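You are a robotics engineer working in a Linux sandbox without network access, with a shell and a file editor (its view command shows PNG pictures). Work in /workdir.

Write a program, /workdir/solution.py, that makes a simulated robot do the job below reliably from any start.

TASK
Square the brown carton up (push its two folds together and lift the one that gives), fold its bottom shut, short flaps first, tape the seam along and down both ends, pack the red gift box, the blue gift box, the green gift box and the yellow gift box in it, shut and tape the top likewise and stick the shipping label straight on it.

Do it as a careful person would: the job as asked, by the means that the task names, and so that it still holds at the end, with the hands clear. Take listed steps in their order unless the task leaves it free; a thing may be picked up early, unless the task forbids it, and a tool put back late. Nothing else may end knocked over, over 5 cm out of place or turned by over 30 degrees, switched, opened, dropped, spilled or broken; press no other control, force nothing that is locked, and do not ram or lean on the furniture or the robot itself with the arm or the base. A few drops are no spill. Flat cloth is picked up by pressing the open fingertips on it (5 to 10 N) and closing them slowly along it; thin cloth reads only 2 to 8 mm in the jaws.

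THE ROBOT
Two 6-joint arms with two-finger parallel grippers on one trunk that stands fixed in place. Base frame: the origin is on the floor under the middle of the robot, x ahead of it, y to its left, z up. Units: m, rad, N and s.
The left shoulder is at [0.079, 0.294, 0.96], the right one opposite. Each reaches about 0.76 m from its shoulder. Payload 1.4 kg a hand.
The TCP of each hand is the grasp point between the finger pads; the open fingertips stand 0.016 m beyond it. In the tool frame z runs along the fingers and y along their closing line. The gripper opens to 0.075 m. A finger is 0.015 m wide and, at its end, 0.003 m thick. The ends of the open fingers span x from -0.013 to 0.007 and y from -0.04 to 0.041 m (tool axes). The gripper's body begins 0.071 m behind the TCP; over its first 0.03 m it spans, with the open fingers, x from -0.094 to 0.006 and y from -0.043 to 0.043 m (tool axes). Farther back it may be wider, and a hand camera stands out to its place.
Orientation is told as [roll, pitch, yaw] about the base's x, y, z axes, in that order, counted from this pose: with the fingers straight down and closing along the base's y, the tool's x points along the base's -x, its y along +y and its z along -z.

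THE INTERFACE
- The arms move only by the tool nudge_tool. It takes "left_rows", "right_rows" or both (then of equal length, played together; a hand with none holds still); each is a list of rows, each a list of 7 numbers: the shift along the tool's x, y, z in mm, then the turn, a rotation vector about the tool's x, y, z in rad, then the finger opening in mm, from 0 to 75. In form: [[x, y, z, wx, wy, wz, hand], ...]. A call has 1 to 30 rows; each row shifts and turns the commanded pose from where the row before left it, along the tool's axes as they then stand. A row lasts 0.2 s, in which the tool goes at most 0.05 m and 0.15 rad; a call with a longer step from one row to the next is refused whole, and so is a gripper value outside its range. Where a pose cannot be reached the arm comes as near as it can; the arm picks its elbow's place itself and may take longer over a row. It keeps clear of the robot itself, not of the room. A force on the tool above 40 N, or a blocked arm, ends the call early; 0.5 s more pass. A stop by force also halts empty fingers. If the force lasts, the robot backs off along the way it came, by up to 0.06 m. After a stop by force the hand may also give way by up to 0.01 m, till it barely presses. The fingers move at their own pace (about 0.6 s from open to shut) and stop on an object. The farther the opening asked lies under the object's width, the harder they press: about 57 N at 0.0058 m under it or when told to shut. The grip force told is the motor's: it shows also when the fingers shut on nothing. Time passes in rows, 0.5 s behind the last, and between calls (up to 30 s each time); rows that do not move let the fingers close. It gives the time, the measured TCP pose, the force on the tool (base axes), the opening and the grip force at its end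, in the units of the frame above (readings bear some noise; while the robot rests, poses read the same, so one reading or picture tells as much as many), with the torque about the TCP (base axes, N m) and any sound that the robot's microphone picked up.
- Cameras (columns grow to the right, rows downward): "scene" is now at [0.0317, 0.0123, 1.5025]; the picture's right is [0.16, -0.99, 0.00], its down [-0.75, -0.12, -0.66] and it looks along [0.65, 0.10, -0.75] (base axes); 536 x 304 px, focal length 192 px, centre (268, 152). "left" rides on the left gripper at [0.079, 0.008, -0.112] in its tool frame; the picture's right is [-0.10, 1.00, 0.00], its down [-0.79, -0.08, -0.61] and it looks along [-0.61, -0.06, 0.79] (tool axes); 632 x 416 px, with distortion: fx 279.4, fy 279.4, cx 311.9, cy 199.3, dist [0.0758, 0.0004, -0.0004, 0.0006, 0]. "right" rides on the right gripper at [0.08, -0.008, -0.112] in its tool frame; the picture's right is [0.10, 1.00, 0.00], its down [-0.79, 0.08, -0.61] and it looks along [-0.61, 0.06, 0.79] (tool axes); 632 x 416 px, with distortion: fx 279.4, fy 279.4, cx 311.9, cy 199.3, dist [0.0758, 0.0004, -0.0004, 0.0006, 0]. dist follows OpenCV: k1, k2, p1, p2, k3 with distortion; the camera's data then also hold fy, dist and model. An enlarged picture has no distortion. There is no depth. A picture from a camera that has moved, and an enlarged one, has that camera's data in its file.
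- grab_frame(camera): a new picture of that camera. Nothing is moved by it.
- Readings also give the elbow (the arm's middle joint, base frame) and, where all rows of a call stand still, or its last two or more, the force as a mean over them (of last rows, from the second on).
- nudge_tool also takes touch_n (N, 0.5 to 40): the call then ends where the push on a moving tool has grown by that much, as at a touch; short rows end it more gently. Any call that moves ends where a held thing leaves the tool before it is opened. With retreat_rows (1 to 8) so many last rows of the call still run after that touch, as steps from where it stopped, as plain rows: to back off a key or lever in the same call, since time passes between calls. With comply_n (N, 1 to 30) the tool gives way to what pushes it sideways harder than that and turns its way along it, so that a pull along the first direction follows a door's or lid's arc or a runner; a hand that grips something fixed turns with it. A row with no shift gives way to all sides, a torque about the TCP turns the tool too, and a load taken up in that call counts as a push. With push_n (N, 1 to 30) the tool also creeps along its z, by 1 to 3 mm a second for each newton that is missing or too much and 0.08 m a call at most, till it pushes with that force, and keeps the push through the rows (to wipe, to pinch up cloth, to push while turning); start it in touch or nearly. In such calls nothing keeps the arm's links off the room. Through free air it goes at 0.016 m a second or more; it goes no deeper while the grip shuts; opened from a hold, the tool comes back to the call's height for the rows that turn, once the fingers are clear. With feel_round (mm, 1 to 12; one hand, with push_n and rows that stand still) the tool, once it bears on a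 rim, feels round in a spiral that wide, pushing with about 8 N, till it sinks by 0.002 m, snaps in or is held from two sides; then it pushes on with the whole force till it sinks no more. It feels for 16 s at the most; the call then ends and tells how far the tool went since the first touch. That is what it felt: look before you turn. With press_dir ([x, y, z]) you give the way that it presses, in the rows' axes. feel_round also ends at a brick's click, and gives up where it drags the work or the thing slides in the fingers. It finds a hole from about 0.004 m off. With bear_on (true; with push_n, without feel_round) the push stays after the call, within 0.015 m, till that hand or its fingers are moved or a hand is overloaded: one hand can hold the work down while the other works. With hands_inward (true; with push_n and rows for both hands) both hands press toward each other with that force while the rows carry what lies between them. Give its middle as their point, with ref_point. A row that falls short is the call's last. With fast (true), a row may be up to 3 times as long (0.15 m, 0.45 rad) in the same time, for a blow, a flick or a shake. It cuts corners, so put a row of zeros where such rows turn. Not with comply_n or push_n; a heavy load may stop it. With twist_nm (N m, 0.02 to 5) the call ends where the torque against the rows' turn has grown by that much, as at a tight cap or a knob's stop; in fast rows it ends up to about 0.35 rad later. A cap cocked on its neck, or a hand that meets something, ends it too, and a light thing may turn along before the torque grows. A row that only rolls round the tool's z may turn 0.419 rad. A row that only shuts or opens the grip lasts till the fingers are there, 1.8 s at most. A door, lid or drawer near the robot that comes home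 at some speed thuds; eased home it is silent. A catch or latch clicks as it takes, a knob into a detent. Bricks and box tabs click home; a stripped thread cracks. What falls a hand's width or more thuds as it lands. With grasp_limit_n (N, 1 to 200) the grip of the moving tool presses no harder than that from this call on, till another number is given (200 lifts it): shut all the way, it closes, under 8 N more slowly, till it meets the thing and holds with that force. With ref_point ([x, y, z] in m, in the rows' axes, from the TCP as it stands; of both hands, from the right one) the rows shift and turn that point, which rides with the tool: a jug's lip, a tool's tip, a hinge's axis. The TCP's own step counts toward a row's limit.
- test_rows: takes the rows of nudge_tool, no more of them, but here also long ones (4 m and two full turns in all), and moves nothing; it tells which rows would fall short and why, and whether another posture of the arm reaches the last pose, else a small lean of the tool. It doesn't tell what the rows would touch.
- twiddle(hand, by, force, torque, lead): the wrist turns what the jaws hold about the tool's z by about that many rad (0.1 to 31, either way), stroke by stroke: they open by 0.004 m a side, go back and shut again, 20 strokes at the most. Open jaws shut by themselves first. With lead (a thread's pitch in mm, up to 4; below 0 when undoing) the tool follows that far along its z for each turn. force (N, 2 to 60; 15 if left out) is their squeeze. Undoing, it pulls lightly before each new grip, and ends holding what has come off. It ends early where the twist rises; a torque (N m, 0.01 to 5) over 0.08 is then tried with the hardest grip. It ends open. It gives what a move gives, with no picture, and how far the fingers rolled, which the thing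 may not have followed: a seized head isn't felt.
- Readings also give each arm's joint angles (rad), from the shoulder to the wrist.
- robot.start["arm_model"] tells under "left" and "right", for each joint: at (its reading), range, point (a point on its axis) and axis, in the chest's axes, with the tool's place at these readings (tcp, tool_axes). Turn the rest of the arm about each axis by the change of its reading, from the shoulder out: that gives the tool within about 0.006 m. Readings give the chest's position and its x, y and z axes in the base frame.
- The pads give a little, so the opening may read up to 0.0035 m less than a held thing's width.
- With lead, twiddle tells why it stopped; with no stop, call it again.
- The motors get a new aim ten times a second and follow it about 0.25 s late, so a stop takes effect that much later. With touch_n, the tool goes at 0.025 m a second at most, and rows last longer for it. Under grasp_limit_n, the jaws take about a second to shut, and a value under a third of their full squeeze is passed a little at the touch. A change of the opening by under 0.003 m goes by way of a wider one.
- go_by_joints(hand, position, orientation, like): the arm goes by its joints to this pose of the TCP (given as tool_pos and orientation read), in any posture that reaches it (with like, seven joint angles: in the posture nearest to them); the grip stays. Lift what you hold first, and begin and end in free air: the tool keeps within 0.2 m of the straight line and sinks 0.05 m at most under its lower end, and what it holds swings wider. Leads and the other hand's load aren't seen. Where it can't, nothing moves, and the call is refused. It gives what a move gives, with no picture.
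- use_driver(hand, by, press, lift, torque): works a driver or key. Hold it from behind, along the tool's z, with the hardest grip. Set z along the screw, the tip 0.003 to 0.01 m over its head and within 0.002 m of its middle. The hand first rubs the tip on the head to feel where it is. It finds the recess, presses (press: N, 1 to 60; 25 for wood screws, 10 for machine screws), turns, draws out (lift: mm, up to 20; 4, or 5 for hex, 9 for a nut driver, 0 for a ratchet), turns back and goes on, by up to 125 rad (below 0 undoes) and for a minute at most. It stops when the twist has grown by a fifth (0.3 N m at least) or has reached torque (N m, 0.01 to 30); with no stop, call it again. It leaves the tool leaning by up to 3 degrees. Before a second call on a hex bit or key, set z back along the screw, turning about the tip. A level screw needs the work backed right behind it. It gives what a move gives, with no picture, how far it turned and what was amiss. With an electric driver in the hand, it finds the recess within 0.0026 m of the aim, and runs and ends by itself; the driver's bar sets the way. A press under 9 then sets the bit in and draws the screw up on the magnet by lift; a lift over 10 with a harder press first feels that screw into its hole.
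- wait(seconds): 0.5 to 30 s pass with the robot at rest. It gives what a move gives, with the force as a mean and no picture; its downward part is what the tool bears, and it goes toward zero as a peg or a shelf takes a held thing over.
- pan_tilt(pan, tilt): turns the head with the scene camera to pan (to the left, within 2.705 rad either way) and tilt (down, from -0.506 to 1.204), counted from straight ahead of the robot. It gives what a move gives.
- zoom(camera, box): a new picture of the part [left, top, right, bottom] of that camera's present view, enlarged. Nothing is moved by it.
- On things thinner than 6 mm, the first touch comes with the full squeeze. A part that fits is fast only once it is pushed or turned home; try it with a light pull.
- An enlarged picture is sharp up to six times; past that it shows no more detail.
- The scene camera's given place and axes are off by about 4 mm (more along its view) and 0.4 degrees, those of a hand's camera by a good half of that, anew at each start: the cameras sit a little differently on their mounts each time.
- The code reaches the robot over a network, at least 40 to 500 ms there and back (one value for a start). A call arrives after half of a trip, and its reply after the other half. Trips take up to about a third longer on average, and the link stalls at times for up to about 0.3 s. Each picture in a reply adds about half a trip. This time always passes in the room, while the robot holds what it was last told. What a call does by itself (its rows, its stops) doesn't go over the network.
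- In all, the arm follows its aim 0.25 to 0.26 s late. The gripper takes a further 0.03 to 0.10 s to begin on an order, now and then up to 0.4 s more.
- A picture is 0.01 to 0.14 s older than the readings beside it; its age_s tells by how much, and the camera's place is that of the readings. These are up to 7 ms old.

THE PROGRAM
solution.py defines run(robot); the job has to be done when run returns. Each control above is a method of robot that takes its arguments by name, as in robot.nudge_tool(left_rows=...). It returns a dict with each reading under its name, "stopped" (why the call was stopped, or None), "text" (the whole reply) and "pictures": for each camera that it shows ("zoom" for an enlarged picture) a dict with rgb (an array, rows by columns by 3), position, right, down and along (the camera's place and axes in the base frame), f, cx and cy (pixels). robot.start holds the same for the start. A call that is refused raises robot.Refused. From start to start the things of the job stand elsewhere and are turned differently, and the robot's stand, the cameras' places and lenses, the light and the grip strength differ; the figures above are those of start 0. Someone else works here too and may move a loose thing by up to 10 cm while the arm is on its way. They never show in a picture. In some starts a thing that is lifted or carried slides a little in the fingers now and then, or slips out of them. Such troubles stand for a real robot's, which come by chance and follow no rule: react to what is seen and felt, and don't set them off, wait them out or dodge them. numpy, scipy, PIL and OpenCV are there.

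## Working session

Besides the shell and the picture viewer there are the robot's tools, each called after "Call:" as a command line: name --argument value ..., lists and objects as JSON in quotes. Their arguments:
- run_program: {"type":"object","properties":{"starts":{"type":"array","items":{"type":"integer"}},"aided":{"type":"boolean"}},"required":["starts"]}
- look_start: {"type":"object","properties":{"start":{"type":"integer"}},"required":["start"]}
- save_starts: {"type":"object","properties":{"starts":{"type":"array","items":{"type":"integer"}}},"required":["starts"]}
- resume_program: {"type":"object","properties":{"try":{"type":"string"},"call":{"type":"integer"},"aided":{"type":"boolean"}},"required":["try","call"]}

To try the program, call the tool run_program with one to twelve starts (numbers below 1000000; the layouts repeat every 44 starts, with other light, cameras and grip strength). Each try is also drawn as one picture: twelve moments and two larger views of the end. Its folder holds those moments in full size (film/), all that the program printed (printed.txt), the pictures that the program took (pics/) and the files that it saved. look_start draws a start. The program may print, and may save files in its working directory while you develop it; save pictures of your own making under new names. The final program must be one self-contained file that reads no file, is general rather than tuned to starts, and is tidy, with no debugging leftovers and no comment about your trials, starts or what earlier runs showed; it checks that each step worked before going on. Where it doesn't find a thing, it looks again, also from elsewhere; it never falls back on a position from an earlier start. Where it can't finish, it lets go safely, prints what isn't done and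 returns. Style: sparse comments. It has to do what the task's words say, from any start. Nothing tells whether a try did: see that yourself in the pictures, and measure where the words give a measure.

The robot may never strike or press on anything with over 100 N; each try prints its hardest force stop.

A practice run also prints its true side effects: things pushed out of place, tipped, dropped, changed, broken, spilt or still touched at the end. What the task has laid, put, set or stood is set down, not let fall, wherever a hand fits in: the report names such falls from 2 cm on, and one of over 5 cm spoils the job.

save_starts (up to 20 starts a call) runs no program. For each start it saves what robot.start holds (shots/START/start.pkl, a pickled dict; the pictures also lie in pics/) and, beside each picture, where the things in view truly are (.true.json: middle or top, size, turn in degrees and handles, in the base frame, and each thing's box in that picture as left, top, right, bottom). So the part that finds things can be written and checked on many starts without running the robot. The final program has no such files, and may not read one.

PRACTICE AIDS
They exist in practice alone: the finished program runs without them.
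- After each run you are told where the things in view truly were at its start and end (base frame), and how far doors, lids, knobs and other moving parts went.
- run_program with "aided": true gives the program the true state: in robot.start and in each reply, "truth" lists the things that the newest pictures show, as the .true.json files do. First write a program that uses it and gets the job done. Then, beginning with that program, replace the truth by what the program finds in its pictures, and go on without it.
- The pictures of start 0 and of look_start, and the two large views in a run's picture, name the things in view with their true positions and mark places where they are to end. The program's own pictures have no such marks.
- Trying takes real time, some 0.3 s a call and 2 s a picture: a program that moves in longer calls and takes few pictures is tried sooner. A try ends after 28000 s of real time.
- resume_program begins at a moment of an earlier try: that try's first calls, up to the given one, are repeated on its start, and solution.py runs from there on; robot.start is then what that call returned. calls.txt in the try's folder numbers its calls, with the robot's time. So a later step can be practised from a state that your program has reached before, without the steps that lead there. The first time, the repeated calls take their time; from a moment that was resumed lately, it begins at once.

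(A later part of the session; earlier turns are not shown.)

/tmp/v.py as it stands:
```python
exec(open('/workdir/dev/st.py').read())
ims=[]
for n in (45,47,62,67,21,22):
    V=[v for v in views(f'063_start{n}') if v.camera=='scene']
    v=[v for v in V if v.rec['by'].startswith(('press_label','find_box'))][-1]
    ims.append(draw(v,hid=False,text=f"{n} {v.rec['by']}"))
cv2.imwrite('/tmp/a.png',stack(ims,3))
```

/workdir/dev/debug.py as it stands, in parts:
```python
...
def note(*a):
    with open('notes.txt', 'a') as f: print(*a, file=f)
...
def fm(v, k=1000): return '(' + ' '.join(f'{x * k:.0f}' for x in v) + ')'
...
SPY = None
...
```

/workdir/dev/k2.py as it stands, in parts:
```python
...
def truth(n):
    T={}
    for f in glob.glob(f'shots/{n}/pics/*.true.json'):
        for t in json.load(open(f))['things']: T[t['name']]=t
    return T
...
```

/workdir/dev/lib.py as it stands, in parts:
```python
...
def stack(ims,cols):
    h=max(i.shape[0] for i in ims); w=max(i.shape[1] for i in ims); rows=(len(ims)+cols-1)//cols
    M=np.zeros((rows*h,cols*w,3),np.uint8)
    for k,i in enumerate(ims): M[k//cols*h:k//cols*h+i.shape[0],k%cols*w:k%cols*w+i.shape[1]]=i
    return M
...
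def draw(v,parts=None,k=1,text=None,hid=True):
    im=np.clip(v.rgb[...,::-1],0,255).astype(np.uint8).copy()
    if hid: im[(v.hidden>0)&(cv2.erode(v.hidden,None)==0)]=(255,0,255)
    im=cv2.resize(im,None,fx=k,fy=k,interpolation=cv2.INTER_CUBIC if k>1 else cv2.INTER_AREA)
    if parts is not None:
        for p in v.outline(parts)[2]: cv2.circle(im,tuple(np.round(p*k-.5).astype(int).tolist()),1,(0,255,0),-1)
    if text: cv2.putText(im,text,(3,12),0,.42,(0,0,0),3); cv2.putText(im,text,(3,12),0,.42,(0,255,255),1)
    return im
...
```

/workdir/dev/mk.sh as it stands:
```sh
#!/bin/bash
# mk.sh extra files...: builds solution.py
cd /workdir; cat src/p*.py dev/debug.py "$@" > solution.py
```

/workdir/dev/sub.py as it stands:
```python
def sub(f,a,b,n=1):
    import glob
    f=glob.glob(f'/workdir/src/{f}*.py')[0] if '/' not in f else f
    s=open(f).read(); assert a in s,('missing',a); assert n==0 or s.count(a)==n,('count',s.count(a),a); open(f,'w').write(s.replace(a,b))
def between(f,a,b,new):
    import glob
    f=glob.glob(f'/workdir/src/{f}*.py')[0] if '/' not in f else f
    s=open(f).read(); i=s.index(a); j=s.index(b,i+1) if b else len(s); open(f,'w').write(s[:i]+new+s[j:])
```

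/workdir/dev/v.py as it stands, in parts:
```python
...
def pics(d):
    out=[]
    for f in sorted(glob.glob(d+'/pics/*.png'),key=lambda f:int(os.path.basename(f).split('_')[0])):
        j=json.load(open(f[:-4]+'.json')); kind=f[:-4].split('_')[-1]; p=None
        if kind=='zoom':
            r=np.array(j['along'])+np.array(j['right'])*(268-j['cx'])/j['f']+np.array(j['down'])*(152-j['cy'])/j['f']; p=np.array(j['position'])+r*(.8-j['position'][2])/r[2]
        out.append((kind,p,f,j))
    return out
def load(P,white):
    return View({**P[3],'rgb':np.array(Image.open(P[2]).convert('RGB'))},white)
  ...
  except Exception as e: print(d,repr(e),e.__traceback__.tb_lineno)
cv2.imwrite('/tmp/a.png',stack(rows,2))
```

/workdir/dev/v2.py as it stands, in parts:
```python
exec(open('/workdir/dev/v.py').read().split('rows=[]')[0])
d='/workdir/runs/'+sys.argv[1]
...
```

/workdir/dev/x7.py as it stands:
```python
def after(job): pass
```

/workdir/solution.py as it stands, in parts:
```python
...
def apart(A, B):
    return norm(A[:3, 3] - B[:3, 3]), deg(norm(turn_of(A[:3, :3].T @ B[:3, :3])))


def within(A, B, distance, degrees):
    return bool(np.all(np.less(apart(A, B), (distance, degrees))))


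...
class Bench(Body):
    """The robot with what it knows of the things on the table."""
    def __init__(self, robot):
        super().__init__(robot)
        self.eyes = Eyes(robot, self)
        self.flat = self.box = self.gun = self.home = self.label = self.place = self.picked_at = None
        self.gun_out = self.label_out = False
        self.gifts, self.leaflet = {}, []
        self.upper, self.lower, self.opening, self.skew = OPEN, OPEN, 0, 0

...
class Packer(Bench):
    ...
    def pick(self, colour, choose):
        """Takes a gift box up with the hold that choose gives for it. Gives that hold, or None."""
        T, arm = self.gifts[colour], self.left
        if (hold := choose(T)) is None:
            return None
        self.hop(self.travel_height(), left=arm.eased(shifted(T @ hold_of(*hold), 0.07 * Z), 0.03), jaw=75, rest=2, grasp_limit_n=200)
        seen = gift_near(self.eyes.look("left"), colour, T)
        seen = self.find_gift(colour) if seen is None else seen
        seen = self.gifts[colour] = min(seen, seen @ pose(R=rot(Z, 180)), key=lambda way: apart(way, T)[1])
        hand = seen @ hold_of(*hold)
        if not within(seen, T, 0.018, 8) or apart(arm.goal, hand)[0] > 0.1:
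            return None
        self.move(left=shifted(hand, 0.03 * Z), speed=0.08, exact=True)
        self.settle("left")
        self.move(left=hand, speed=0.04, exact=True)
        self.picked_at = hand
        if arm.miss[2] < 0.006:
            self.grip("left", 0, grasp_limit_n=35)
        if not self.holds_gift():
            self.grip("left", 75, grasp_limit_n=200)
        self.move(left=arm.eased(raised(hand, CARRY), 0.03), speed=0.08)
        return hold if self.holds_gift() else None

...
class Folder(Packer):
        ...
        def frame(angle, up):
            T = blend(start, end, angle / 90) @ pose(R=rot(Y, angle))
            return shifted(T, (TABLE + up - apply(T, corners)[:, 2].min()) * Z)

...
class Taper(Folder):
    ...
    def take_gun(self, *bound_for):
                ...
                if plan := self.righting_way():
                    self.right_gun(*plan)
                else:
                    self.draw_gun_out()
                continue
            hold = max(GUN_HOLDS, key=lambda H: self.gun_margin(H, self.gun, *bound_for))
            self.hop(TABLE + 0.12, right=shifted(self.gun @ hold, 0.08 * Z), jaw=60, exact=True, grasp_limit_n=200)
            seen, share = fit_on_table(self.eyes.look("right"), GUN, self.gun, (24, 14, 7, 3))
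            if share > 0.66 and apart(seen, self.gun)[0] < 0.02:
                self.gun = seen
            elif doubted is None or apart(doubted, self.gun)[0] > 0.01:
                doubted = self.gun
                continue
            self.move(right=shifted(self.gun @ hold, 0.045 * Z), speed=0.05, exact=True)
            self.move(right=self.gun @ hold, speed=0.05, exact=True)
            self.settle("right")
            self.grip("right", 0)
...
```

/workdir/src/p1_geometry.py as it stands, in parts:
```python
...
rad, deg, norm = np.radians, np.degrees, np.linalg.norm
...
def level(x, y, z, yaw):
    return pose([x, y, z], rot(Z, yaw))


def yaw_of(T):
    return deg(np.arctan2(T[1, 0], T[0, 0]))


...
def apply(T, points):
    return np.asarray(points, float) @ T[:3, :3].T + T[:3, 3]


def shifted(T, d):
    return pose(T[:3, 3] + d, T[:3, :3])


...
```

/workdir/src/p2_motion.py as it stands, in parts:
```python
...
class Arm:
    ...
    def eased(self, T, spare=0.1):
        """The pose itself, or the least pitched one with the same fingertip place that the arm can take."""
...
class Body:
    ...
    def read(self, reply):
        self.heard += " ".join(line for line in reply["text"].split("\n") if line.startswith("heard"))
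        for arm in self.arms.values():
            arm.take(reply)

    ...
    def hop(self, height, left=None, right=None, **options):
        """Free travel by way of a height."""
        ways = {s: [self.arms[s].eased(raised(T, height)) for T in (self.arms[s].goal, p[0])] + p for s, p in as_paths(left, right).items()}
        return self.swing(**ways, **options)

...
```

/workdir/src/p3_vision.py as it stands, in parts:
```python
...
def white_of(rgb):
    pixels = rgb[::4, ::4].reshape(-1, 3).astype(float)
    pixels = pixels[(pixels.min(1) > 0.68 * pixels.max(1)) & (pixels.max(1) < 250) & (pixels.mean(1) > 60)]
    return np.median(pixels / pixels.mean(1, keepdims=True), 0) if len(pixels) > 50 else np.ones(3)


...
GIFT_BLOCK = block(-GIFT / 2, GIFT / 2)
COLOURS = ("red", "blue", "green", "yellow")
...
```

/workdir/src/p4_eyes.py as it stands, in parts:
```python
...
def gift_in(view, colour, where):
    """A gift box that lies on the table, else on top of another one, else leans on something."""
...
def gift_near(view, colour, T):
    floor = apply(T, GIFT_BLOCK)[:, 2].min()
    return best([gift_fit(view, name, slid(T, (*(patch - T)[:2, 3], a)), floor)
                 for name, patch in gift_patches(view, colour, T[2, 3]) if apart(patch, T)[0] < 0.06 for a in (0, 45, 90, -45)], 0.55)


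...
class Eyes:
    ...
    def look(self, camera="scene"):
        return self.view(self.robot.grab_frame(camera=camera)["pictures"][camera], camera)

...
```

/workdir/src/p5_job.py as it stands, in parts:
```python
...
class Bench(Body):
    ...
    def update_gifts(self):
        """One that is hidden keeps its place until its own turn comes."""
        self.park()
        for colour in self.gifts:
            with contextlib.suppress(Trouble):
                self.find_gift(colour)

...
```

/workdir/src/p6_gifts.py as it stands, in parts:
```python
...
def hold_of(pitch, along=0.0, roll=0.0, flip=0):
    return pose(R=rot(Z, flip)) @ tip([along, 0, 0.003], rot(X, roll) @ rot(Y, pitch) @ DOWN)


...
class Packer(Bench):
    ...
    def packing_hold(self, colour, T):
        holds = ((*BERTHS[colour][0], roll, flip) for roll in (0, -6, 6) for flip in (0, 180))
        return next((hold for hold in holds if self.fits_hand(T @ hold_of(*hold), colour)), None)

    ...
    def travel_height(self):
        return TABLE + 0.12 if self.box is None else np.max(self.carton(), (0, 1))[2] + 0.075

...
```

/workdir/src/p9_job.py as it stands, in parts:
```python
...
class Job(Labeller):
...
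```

View /workdir/runs/079_start163/film.png

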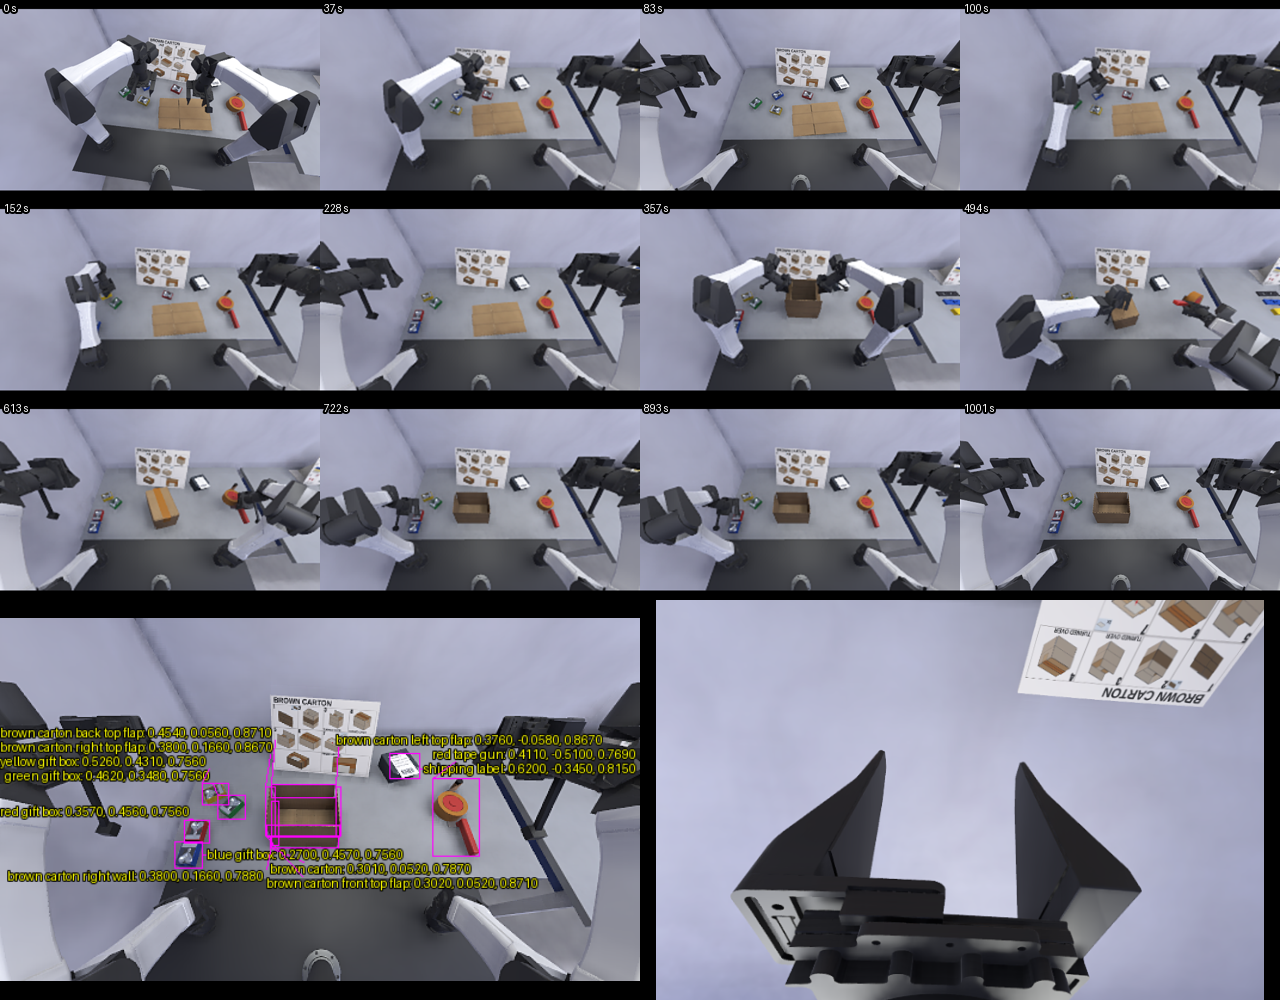

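```bash
cd /workdir && rm -f /tmp/a.png && cat > /tmp/c.py <<'E'
src=open('/workdir/dev/v.py').read(); exec(src[:src.index('rows=[]')])
d='/workdir/runs/079_start163'; P=pics(d)
W={k:white_of(np.array(Image.open([p for p in P if p[0]==k][0][2]).convert('RGB'))) for k in ('scene','left')}
T0=level(.357,.456,.756,-90); ims=[]
for p in P[-13:]:
    v=load(p,W['left' if p[0]=='left' else 'scene'])
    if p[0]=='left':
        v.height_doubt=.003; T=gift_near(v,'red',T0)
    elif norm(p[1][:2]-T0[:2,3])<.05: T=gift_in(v,'red',lambda T:True)
    else: continue
    print(os.path.basename(p[2]),T is not None and (T[:3,3],yaw_of(T)),v.T[:3,3])
    ims.append(cv2.resize(draw(v,[apply(T,GIFT_BLOCK)] if T is not None else [],1),(700,420)))
cv2.imwrite('/tmp/a.png',stack(ims[:4],2))
E
python3 /tmp/c.py; sed -n 63,99p src/p4_eyes.py; sed -n 246,290p src/p4_eyes.py; sed -n 94,135p src/p5_job.py
```

```text
580_left.png (array([0.3697, 0.4509, 0.7528]), np.float64(1.16986544419376)) [0.2256 0.4538 0.9085]
582_zoom.png (array([0.3577, 0.4503, 0.756 ]), np.float64(1.6680658466043485)) [0.0245 0.0001 1.4914]
588_left.png (array([0.3695, 0.4511, 0.753 ]), np.float64(1.1453541120352588)) [0.2264 0.4523 0.9099]
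590_zoom.png (array([0.3577, 0.4503, 0.756 ]), np.float64(1.579154614464231)) [0.0245 0.0001 1.4914]
597_left.png (array([0.369 , 0.4509, 0.7531]), np.float64(0.9991792966052583)) [0.2267 0.4541 0.9105]
def gift_patches(view, colour, z):
    for name in ("whole " + colour, "whole faint " + colour):
        for T, size in (rectangle(blob, z) for blob in view.blobs(name, z)[:5]):
            if 0.05 < size[0] < 0.15 and 0.03 < size[1] < 0.12 and near_robot(T[:3, 3]):
                yield name, T


def gift_fit(view, name, T, floor, tipping=0.001, doubt=0.0):
    def moved(x):
        tipped = slid(T, x) @ pose(R=rot(X, x[3]) @ rot(Y, x[4]))
        return shifted(tipped, (floor + x[5] - apply(tipped, GIFT_BLOCK)[:, 2].min()) * Z)

    reach = np.clip(0.014 * view.focal[0] / apart(T, view.T)[0], 4, 24)
    spread = vec(0.03, 0.03, 15, tipping, tipping, view.height_doubt)
    x, share = fit([(view, name)], lambda x: [[apply(moved(x), GIFT_BLOCK)]], spread, (reach, reach, reach / 2, 3))
    return moved(x), share - doubt


def gift_in(view, colour, where):
    """A gift box that lies on the table, else on top of another one, else leans on something."""
    def starts(floor):
        return [(name, slid(T, (0, 0, a))) for name, T in gift_patches(view, colour, floor + GIFT[2] / 2) if where(T) for a in (0, 45, 90, 135)]

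    fits = [gift_fit(view, name, T, TABLE) for name, T in starts(TABLE)]
    if best(fits, 0.8) is None:
        fits += [gift_fit(view, name, T, TABLE + GIFT[2], doubt=0.05) for name, T in starts(TABLE + GIFT[2])]
    if best(fits, 0.55) is None:
        fits += [gift_fit(view, name, T @ pose(R=rot(axis, 25)), TABLE, 6, 0.3) for name, T in starts(TABLE) for axis in (X, -X, Y, -Y)]
    return best(fits, 0.55)


def gift_near(view, colour, T):
    floor = apply(T, GIFT_BLOCK)[:, 2].min()
    return best([gift_fit(view, name, slid(T, (*(patch - T)[:2, 3], a)), floor)
                 for name, patch in gift_patches(view, colour, T[2, 3]) if apart(patch, T)[0] < 0.06 for a in (0, 45, 90, -45)], 0.55)


    def calibrate_head(self, view, flat):
        """The flat carton's known size tells how the head camera really sits. Gives the carton's pose."""
        spread = vec(0.004, 0.004, 0.008, 0.007, 0.007, 0.007, 0.03, 0.03, 5)
        shape = lambda x: [apply(view.T @ inv(view.T @ small(x)) @ slid(flat, x[6:]), FLAT)]
        x, _ = fit([(view, "lit card")], shape, spread, (5, 3))
        self.error["scene"] = self.error["scene"] @ small(x)
        return slid(flat, x[6:])

    def calibrate_arm(self, arm, views, flat):
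        """Finds an arm's joint zeros, base and camera mount from its own pictures of the flat carton."""
        shoulder = pose(SHOULDER[arm.side])
        base = lambda x: shoulder @ small(x[6:]) @ inv(shoulder)
        camera = lambda view, x: base(x) @ fk(arm.side, view.q + x[:6]) @ view.mount @ small(x[12:])
        spread = np.repeat([0.015, 0.04, 0.008, 0.015, 0.0015, 0.003], 3)
        x, share = fit([(view, "lit card") for view in views],
                       lambda x: [apply(view.T @ inv(camera(view, x)) @ flat, FLAT) for view in views], spread, (40, 30, 16, 8, 4, 3))
        if share > 0.6:
            arm.offset, arm.base, self.error[arm.side] = x[:6], base(x), small(x[12:])
            arm.goal = arm.at
        return share > 0.6

    def survey(self):
        self.find_flat()
        self.flat = self.eyes.calibrate_head(self.eyes.zoom(apply(self.flat, FLAT)), self.flat)
        for arm, other in ((self.left, self.right), (self.right, self.left)):
            if not any(self.calibrate(arm, other) for _ in range(3)):
                raise Trouble(f"the {arm.side} hand's camera does not agree with the head's")
        self.find_gun()
        self.find_label()
        for colour in COLOURS:
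            self.find_gift(colour)
        self.leaflet = leaflet_in(self.eyes.scene, self.things() + self.carton())
        self.front, self.wall = table_edges_in(self.eyes.scene, np.array([T[:3, 3] for T in self.gifts.values()]))
        self.choose_place()

    def calibrate(self, arm, other):
        flat, views = self.flat, []
        for T in viewpoints(arm, flat[:3, 3], arm_balls(other.side, other.at, 75)):
            self.swing(**{arm.side: T}, rest=2)
            views.append(self.eyes.look(arm.side))
        self.park(arm.side)
        return apart(flat, self.find_flat())[0] < 0.004 and self.eyes.calibrate_arm(arm, views, flat)

    def choose_place(self):
        """Where the carton is opened. The gun counts for little here, as it can be laid aside."""
        def cost(T):
            lack = lambda blocks, wanted: 10 * max(0, wanted - room(apply(T, WORK_AREA), blocks))
            return (1.5 * abs(T[0, 3] - 0.42) + abs(T[1, 3] + 0.07) + min(0.095, lack(apply(self.gun, GUN_BLOCKS), 0.025))
                    + max(lack([apply(self.label, FEEDER)], 0.025), lack(self.leaflet, 0.05)))

        self.place = min((level(x, y, TABLE, 0) for x in np.arange(0.37, 0.44, 0.01) for y in np.arange(-0.09, 0.1, 0.01)), key=cost)
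```

```bash
cd /workdir && cat > dev/x14.py <<'E'
UPTO=2
_gn=gift_near
def gift_near(view,colour,T):
    S=_gn(view,colour,T); g=SPY.truth.get(colour+' gift box')
    note('  ## near',colour,'head',fm(T[:3,3]),round(yaw_of(T)),'hand',S is not None and (fm(S[:3,3]),round(yaw_of(S))),'true',g and (fm(g['centre']),g['yaw']))
    return S
_mr=Job.make_room
def mr(job):
    _mr(job); job.update_gifts()
    for c in COLOURS:
        T=job.gifts[c]; hold=job.packing_hold(c,T)
        job.hop(job.travel_height(), left=job.left.eased(shifted(T @ hold_of(*hold), 0.07 * Z), 0.03), jaw=75, rest=2)
        gift_near(job.eyes.look('left'),c,T)
Job.make_room=mr
E
grep -n "^class\|make_room" src/p9_job.py; bash dev/mk.sh dev/x7.py dev/x14.py
```

```text
5:class Job(Labeller):
14:        return [("find the things", self.survey), ("make room", self.make_room), ("square the carton", self.square),
21:    def make_room(self):
```

Call:
run_program --starts '[163]' --aided true

```text
start 163: the program ran to its end; ended at 277 s after 155 calls; force stops 0; side effects: none; picture: runs/080_start163/film.png
truly, at the start (base frame, m): brown carton middle [0.334, -0.053, 0.742], turned -86.0 degrees; red gift box middle [0.536, -0.063, 0.756], turned -23.0 degrees; brown carton inside top [0.294, -0.056, 0.818], turned -86.0 degrees; blue gift box middle [0.541, 0.184, 0.756], turned 38.0 degrees; green gift box middle [0.462, 0.348, 0.756], turned -126.0 degrees; yellow gift box middle [0.4, 0.182, 0.756], turned 161.0 degrees; shipping label middle [0.62, -0.345, 0.815], turned -73.0 degrees; brown carton back bottom flap middle [0.262, -0.209, 0.751], turned to 0.0 degrees (shut 90.0, open 0.0); brown carton back wall middle [0.345, -0.202, 0.751], turned to 178.0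 degrees (shut 90.0, open 0.0); brown carton front bottom flap middle [0.25, -0.059, 0.742], turned to 0.0 degrees (shut 90.0, open 0.0); brown carton left bottom flap middle [0.251, -0.024, 0.748], turned to 0.0 degrees (shut 90.0, open 0.0); brown carton left wall middle [0.331, -0.018, 0.748], turned to 2.0 degrees (shut 90.0, open 0.0); brown carton back top flap middle [0.429, -0.196, 0.751], turned to 0.0 degrees (shut 90.0, open 0.0); brown carton front top flap middle [0.417, -0.046, 0.742], turned to 0.0 degrees (shut 90.0, open 0.0); brown carton left top flap middle [0.411, -0.012, 0.748], turned to 0.0 degrees (shut 90.0, open 0.0); red tape gun middle [0.406, -0.508, 0.769], turned -1.0 degrees
truly, at the end (base frame, m): brown carton middle [0.334, -0.053, 0.742], turned -86.0 degrees; red gift box middle [0.366, 0.458, 0.756], turned -91.0 degrees; brown carton inside top [0.294, -0.056, 0.818], turned -86.0 degrees; blue gift box middle [0.271, 0.457, 0.756], turned 90.0 degrees; green gift box middle [0.462, 0.348, 0.756], turned -126.0 degrees; yellow gift box middle [0.544, 0.432, 0.756], turned -1.0 degrees; shipping label middle [0.62, -0.345, 0.815], turned -73.0 degrees
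truly, parts that move: brown carton back bottom flap turns from 90 (shut) to 0 (open) degrees: 0 at the start, 0 to 0 on the way, 0 at the end; brown carton back wall turns from 90 (shut) to 0 (open) degrees: 178 at the start, 178 to 178 on the way, 178 at the end; brown carton front bottom flap turns from 90 (shut) to 0 (open) degrees: 0 at the start, 0 to 0 on the way, 0 at the end; brown carton left bottom flap turns from 90 (shut) to 0 (open) degrees: 0 at the start, 0 to 0 on the way, 0 at the end; brown carton left wall turns from 90 (shut) to 0 (open) degrees: 2 at the start, 2 to 2 on the way, 2 at the end; brown carton back top flap turns from 90 (shut) to 0 (open) degrees: 0 at the start, 0 to 0 on the way, 0 at the end; brown carton front top flap turns from 90 (shut) to 0 (open) degrees: 0 at the start, 0 to 0 on the way, 0 at the end; brown carton left top flap turns from 90 (shut) to 0 (open) degrees: 0 at the start, 0 to 0 on the way, 0 at the end
```

```bash
cd /workdir && cp solution_079.py solution.py; grep "## near\|calib\|FAILED" runs/080_start163/notes.txt | cut -c1-150
```

```text
 #6 calibrate:1053 l(299 -88 897) e(-4 2 -4) F(-3 3 -0) w75 B(338 -114 717) y4 t90 w2
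 #8 calibrate:1053 l(302 -37 876) e(-1 0 -3) F(2 -2 1) w75 B(338 -114 717) y4 t90 w2
 #10 calibrate:1053 l(258 17 972) e(-2 -1 -3) F(-0 -1 -2) w75 B(338 -114 717) y4 t90 w2
 #12 calibrate:1053 l(285 34 971) e(-0 -0 -2) F(-3 1 -0) w75 B(338 -114 717) y4 t90 w2
 #14 calibrate:1053 l(285 104 901) e(-0 0 -2) F(2 -1 1) w75 B(338 -114 717) y4 t90 w2
 #16 calibrate:1053 l(292 -81 892) e(-1 2 -4) F(-2 4 -1) w75 B(338 -114 717) y4 t90 w2
 #18 calibrate:1053 l(277 9 911) e(-0 0 -2) F(1 -3 0) w75 B(338 -114 717) y4 t90 w2
 #20 calibrate:1053 l(302 108 901) e(-1 -0 -2) F(1 -2 0) w75 B(338 -114 717) y4 t90 w2
 #22 calibrate:1053 l(398 38 969) e(-3 0 -3) F(-3 2 -2) w75 B(338 -114 717) y4 t90 w2
 #26 calibrate:1053 r(326 -117 848) e(0 3 -2) F(-3 -2 -0) w75 B(338 -114 717) y4 t90 w2
 #28 calibrate:1053 r(257 -185 1012) e(-2 1 1) F(-0 0 -2) w75 B(338 -114 717) y4 t90 w2
 #30 calibrate:1053 r(280 -247 925) e(-2 1 -2) F(0 0 1) w75 B(338 -114 717) y4 t90 w2
 #32 calibrate:1053 r(299 -183 959) e(-3 0 -1) F(0 0 -1) w75 B(338 -114 717) y4 t90 w2
 #34 calibrate:1053 r(317 -218 879) e(1 1 -4) F(2 1 -0) w75 B(338 -114 717) y4 t90 w2
 #36 calibrate:1053 r(294 -174 894) e(0 0 -2) F(2 1 0) w75 B(342 -123 732) y103 t78 w2
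 #38 calibrate:1053 r(384 -186 958) e(-3 0 -1) F(-4 -2 -1) w75 B(338 -114 717) y4 t90 w2
 #40 calibrate:1053 r(311 -258 926) e(2 -0 -1) F(2 1 1) w75 B(338 -114 717) y4 t90 w2
 #42 calibrate:1053 r(369 -220 880) e(-4 0 -2) F(-3 -0 -1) w75 B(339 -128 746) y80 t112 w2
  ## near blue head (544 183 756) -52 hand ('(547 182 756)', -52) true ('(541 184 756)', 38.0)
  ## near yellow head (403 181 756) 71 hand ('(407 183 757)', 72) true ('(400 182 756)', 161.0)
  ## near red head (510 -52 756) 77 hand ('(511 -53 757)', 76) true ('(504 -52 756)', -14.0)
  ## near red head (366 454 756) 0 hand ('(377 460 757)', 0) true ('(366 458 756)', -91.0)
  ## near blue head (272 453 756) 0 hand ('(278 459 757)', 0) true ('(271 457 756)', 90.0)
  ## near green head (463 347 756) -35 hand ('(466 349 757)', -35) true ('(462 348 756)', -126.0)
  ## near yellow head (545 430 756) -90 hand ('(548 434 760)', -90) true ('(544 432 756)', -1.0)
```

```bash
cd /workdir && cat src/p8z_label.py src/p9_job.py; grep -n "within(\|raise Trouble" src/p7_fold.py | cut -c1-170
```

```text
# ---------------------------------------------------------------- the label

class Labeller(Taper):
    def pinch(self, T, tilt, back=0.0, up=0.0):
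        return T @ tip(PINCH + [-back, 0, up], rot(Y, tilt) @ rot(Z, self.skew) @ axes(X, -Y))

    def room_at_label(self, tilt, blocks):
        return min(room(arm_balls("right", self.pinch(self.label, tilt, back, 0.008), 40), blocks) for back in (0, 0.04))

    def take_label(self):
        def margin(tilt):
            return self.right.margin(*(pinch(T, tilt, back) for back in (-0.004, 0.04)))

        def ease(tilt):
            return min(self.room_at_label(tilt, [*self.carton(), *apply(self.gun, GUN_BLOCKS)]) - 0.012, margin(tilt) / 10 - 0.01, 0)

        self.find_label()
        T, pinch = self.label, self.pinch
        # The fingers come in askew only where the arm cannot line up with the label.
        for self.skew in (0, 10, -10, 20, -20, -30, 30):
            if max(margin(14), margin(22)) > 0.05:
                break
        for _ in range(2):
            if (free := self.room_at_label(18, self.carton())) < 0.008:
                self.push_box("right", 1, 0.035 - free, 0.045)
                self.find_box()
        tilt = max((18, 22, 14, 26, 30), key=ease)
        self.hop(TABLE + 0.21, right=pinch(T, tilt, 0.04, 0.01), jaw=40, exact=True, grasp_limit_n=200)
        self.move(right=pinch(T, tilt, 0, 0.005), speed=0.03, exact=True)
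        self.settle("right", tolerance=0.004)
        self.grip("right", 0)
        self.move(right=[pinch(T, tilt, 0.03, 0.02), pinch(T, tilt + 2, 0.05, 0.09)], speed=0.03)

    def label_place(self):
        return self.box @ pose([0, -0.027, HINGE[1] + BOARD / 2])

    def dab(self, x, y, up=0.0):
        return self.label_place() @ resting([x, y, up], rot(X, -35) @ axes(-Z, Y))

    def bring_label(self):
        """Brings the label over the carton. Gives the place to aim at, which makes up for how it sits in the fingers."""
        for _ in range(4):
            if not self.label_out:
                self.park()
                self.find_box()
                self.take_label()
                self.label_out = True
            self.hop(TABLE + 0.2, right=self.pinch(self.label_place(), 22, -0.015, 0.085), speed=0.12, exact=True)
            self.confirm_box()
            meant = level(*self.right.end, yaw_of(self.box)) @ pose(-PINCH)
            seen = held_label_in(self.eyes.zoom(meant[:3, 3] - 0.03 * Z, 0.09), meant)
            if seen is not None:
                return self.label_place() @ inv(seen) @ meant
            self.label_out = False
        raise Trouble("the label does not come off its feeder")

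    def lay_label(self):
        T, pinch = self.bring_label(), self.pinch
        self.move(right=[pinch(T, 22, -0.015, up) for up in (0.08, 0.052)], speed=0.03)
        self.move(right=[pinch(T, 27, -0.007, 0.033), pinch(T, 32, -0.003, 0.016)], speed=0.02, exact=True)
        self.hop(TABLE + 0.2, left=self.dab(0.028, 0, 0.02), jaw=35)
        self.move(left=self.dab(0.028, 0), speed=0.03, push={"left": -5 * Z}, rest=2)
        self.grip("right", 12)
        self.label_out = False
        self.move(right=pinch(T, 32, 0.03, 0.02), speed=0.015)
        self.move(right=pinch(T, 40, 0.04, 0.08))
        self.park("right")
        self.move(left=self.dab(0.028, 0, 0.015), speed=0.04)

    def press_label(self):
        self.hop(TABLE + 0.115, left=self.dab(0.028, 0, 0.015), jaw=35)
        for x, y in itertools.product((0.028, -0.028), (0, -0.026, 0.026)):
            self.move(left=[self.dab(x, y, up) for up in (0.015, 0, 0, 0.015)], speed=0.04, push={"left": [0 * Z, -5 * Z, -7 * Z, 0 * Z]})
        self.park("left")
        self.find_box()
        place = self.label_place()
        seen = label_in(self.eyes.zoom(place[:3, 3], 0.1), place[2, 3])
        if seen is None or not within(seen, place, 0.03, 6):
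            raise Trouble("the label does not lie straight on the carton")


# ---------------------------------------------------------------- the job

class Job(Labeller):
    def steps(self):
        def closing(end, bend):
            return [(f"fold the {end}'s short flaps", lambda: self.crease_short_flaps(bend)),
                    (f"turn the {end}'s seam toward the robot", self.turn_along),
                    (f"fold the {end}'s long flaps", self.fold_long_flaps),
                    (f"tape the {end}", self.tape_seam),
                    (f"lay the tape gun down after the {end}", self.rest_gun)]

        return [("find the things", self.survey), ("make room", self.make_room), ("square the carton", self.square),
                ("stand it bottom up", self.turn_bottom_up), *closing("bottom", 148),
                ("turn the carton over", self.turn_over), ("turn it across", self.turn_across),
                *((f"pack the {colour} gift box", lambda colour=colour: self.pack(colour)) for colour in COLOURS),
                *closing("top", 130), ("lay the label on", self.lay_label), ("press the label down", self.press_label),
                ("put the tape gun back", self.put_gun_back)]

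    def make_room(self):
        self.rest_gun()
        self.clear_gifts()

    def withdraw(self):
        """Sets down what the hands hold, other than the label, and takes them out of the way."""
        if self.holds_gun():
            self.lift_gun_off()
            self.rest_gun()
        free = [s for s, busy in zip(SIDE, (self.holds_gift(), self.label_out)) if not busy]
        for s in free:
            arm = self.arms[s]
            arm.bear()
            arm.goal = arm.at
            self.move(**{s: arm.goal}, jaw=np.clip(arm.width + 15, 15, 75), rest=2, grasp_limit_n=200)
        low = [s for s in free if self.arms[s].goal[2, 3] < TABLE + 0.28]
        if low:
            self.move(**{s: self.arms[s].eased(shifted(self.arms[s].goal @ pose(-0.03 * Z), 0.03 * Z)) for s in low}, speed=0.05)
        if free:
            self.park(*free)
        if self.holds_gift():
            self.hop(self.travel_height(), left=raised(self.picked_at, CARRY), speed=0.12)
            self.left.bear()
            self.put(self.picked_at)
        self.park(*SIDE)

    def attempt(self, name, step, tries=4):
        for again in range(tries):
            try:
                if again:
                    self.withdraw()
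                    if self.box is not None:
                        self.find_box()
                step()
                return True
            except Exception as trouble:
                print(f"Could not {name}: {trouble}.")
        return False


def run(robot):
    job = Job(robot)
    steps = job.steps()
    while steps and job.attempt(*steps[0]):
        steps.pop(0)
    if steps:
        job.attempt("let go", job.withdraw, 1)
        print("Not done:", "; ".join(name for name, _ in steps))
    else:
        print("The carton is packed, taped and labelled.")
27:            if within(flat, self.place, 0.012 * slack, 4 * slack):
42:        raise Trouble("the flat carton does not slide to the work place")
112:        raise Trouble("the carton does not open")
164:            raise Trouble("the carton is not between the hands")
174:            raise Trouble("the carton has slipped out of the hands")
194:            if within(start, goal, 0.012 * slack, 4 * slack):
262:            raise Trouble("a long flap does not fold")
318:            raise Trouble("the flaps do not lie flat")
```

```bash
cd /workdir && python3 - <<'E'
exec(open('dev/sub.py').read())
sub('p5','''        self.gifts, self.leaflet = {}, []
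''','''        self.gifts, self.leaflet, self.last_seen = {}, [], np.eye(4)
''')
sub('p5','''    def survey(self):''','''    def agrees(self, seen, T):
        """Whether a hand's camera sees a thing where the head's did. A greater difference passes when it shows twice running."""
        again, self.last_seen = within(seen, self.last_seen, 0.006, 4), seen
        return within(seen, T, 0.035, 12) if again else within(seen, T, 0.018, 8)

    def survey(self):''')
sub('p6','if not within(seen, T, 0.018, 8) or','if not self.agrees(seen, T) or')
sub('p8_','if share > 0.66 and apart(seen, self.gun)[0] < 0.02:','if share > 0.66 and self.agrees(seen, self.gun):')
E
cat > dev/x15.py <<'E'
_ag=Bench.agrees
def ag(job,seen,T):
    import inspect
    if inspect.stack()[1].frame.f_locals.get('colour')=='blue' and job.box is not None: T=shifted(seen,.022*X)
    r=_ag(job,seen,T); note('  ## agrees',r,round(apart(seen,T)[0]*1000),round(apart(seen,T)[1]),fm(T[:3,3])); return r
Bench.agrees=ag
E
cat dev/s.sh; bash dev/mk.sh dev/x7.py dev/x15.py; python3 -c "import ast;ast.parse(open('solution.py').read())"; rm -f /tmp/a.png; python3 dev/v.py 079
```

```text
# summary of a multi-start run
cd /workdir; for d in $(ls -d runs/$1_* | sort -V); do echo "$(basename $d): $(grep '^==' $d/notes.txt | tail -1)"; grep -E "FAILED|## label|   > (stopped|.* out of reach)" $d/notes.txt | cut -c1-${W:-210} | sed 's/^/     /'; done
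/workdir/runs/079_start163 IndexError('list index out of range') 31
```

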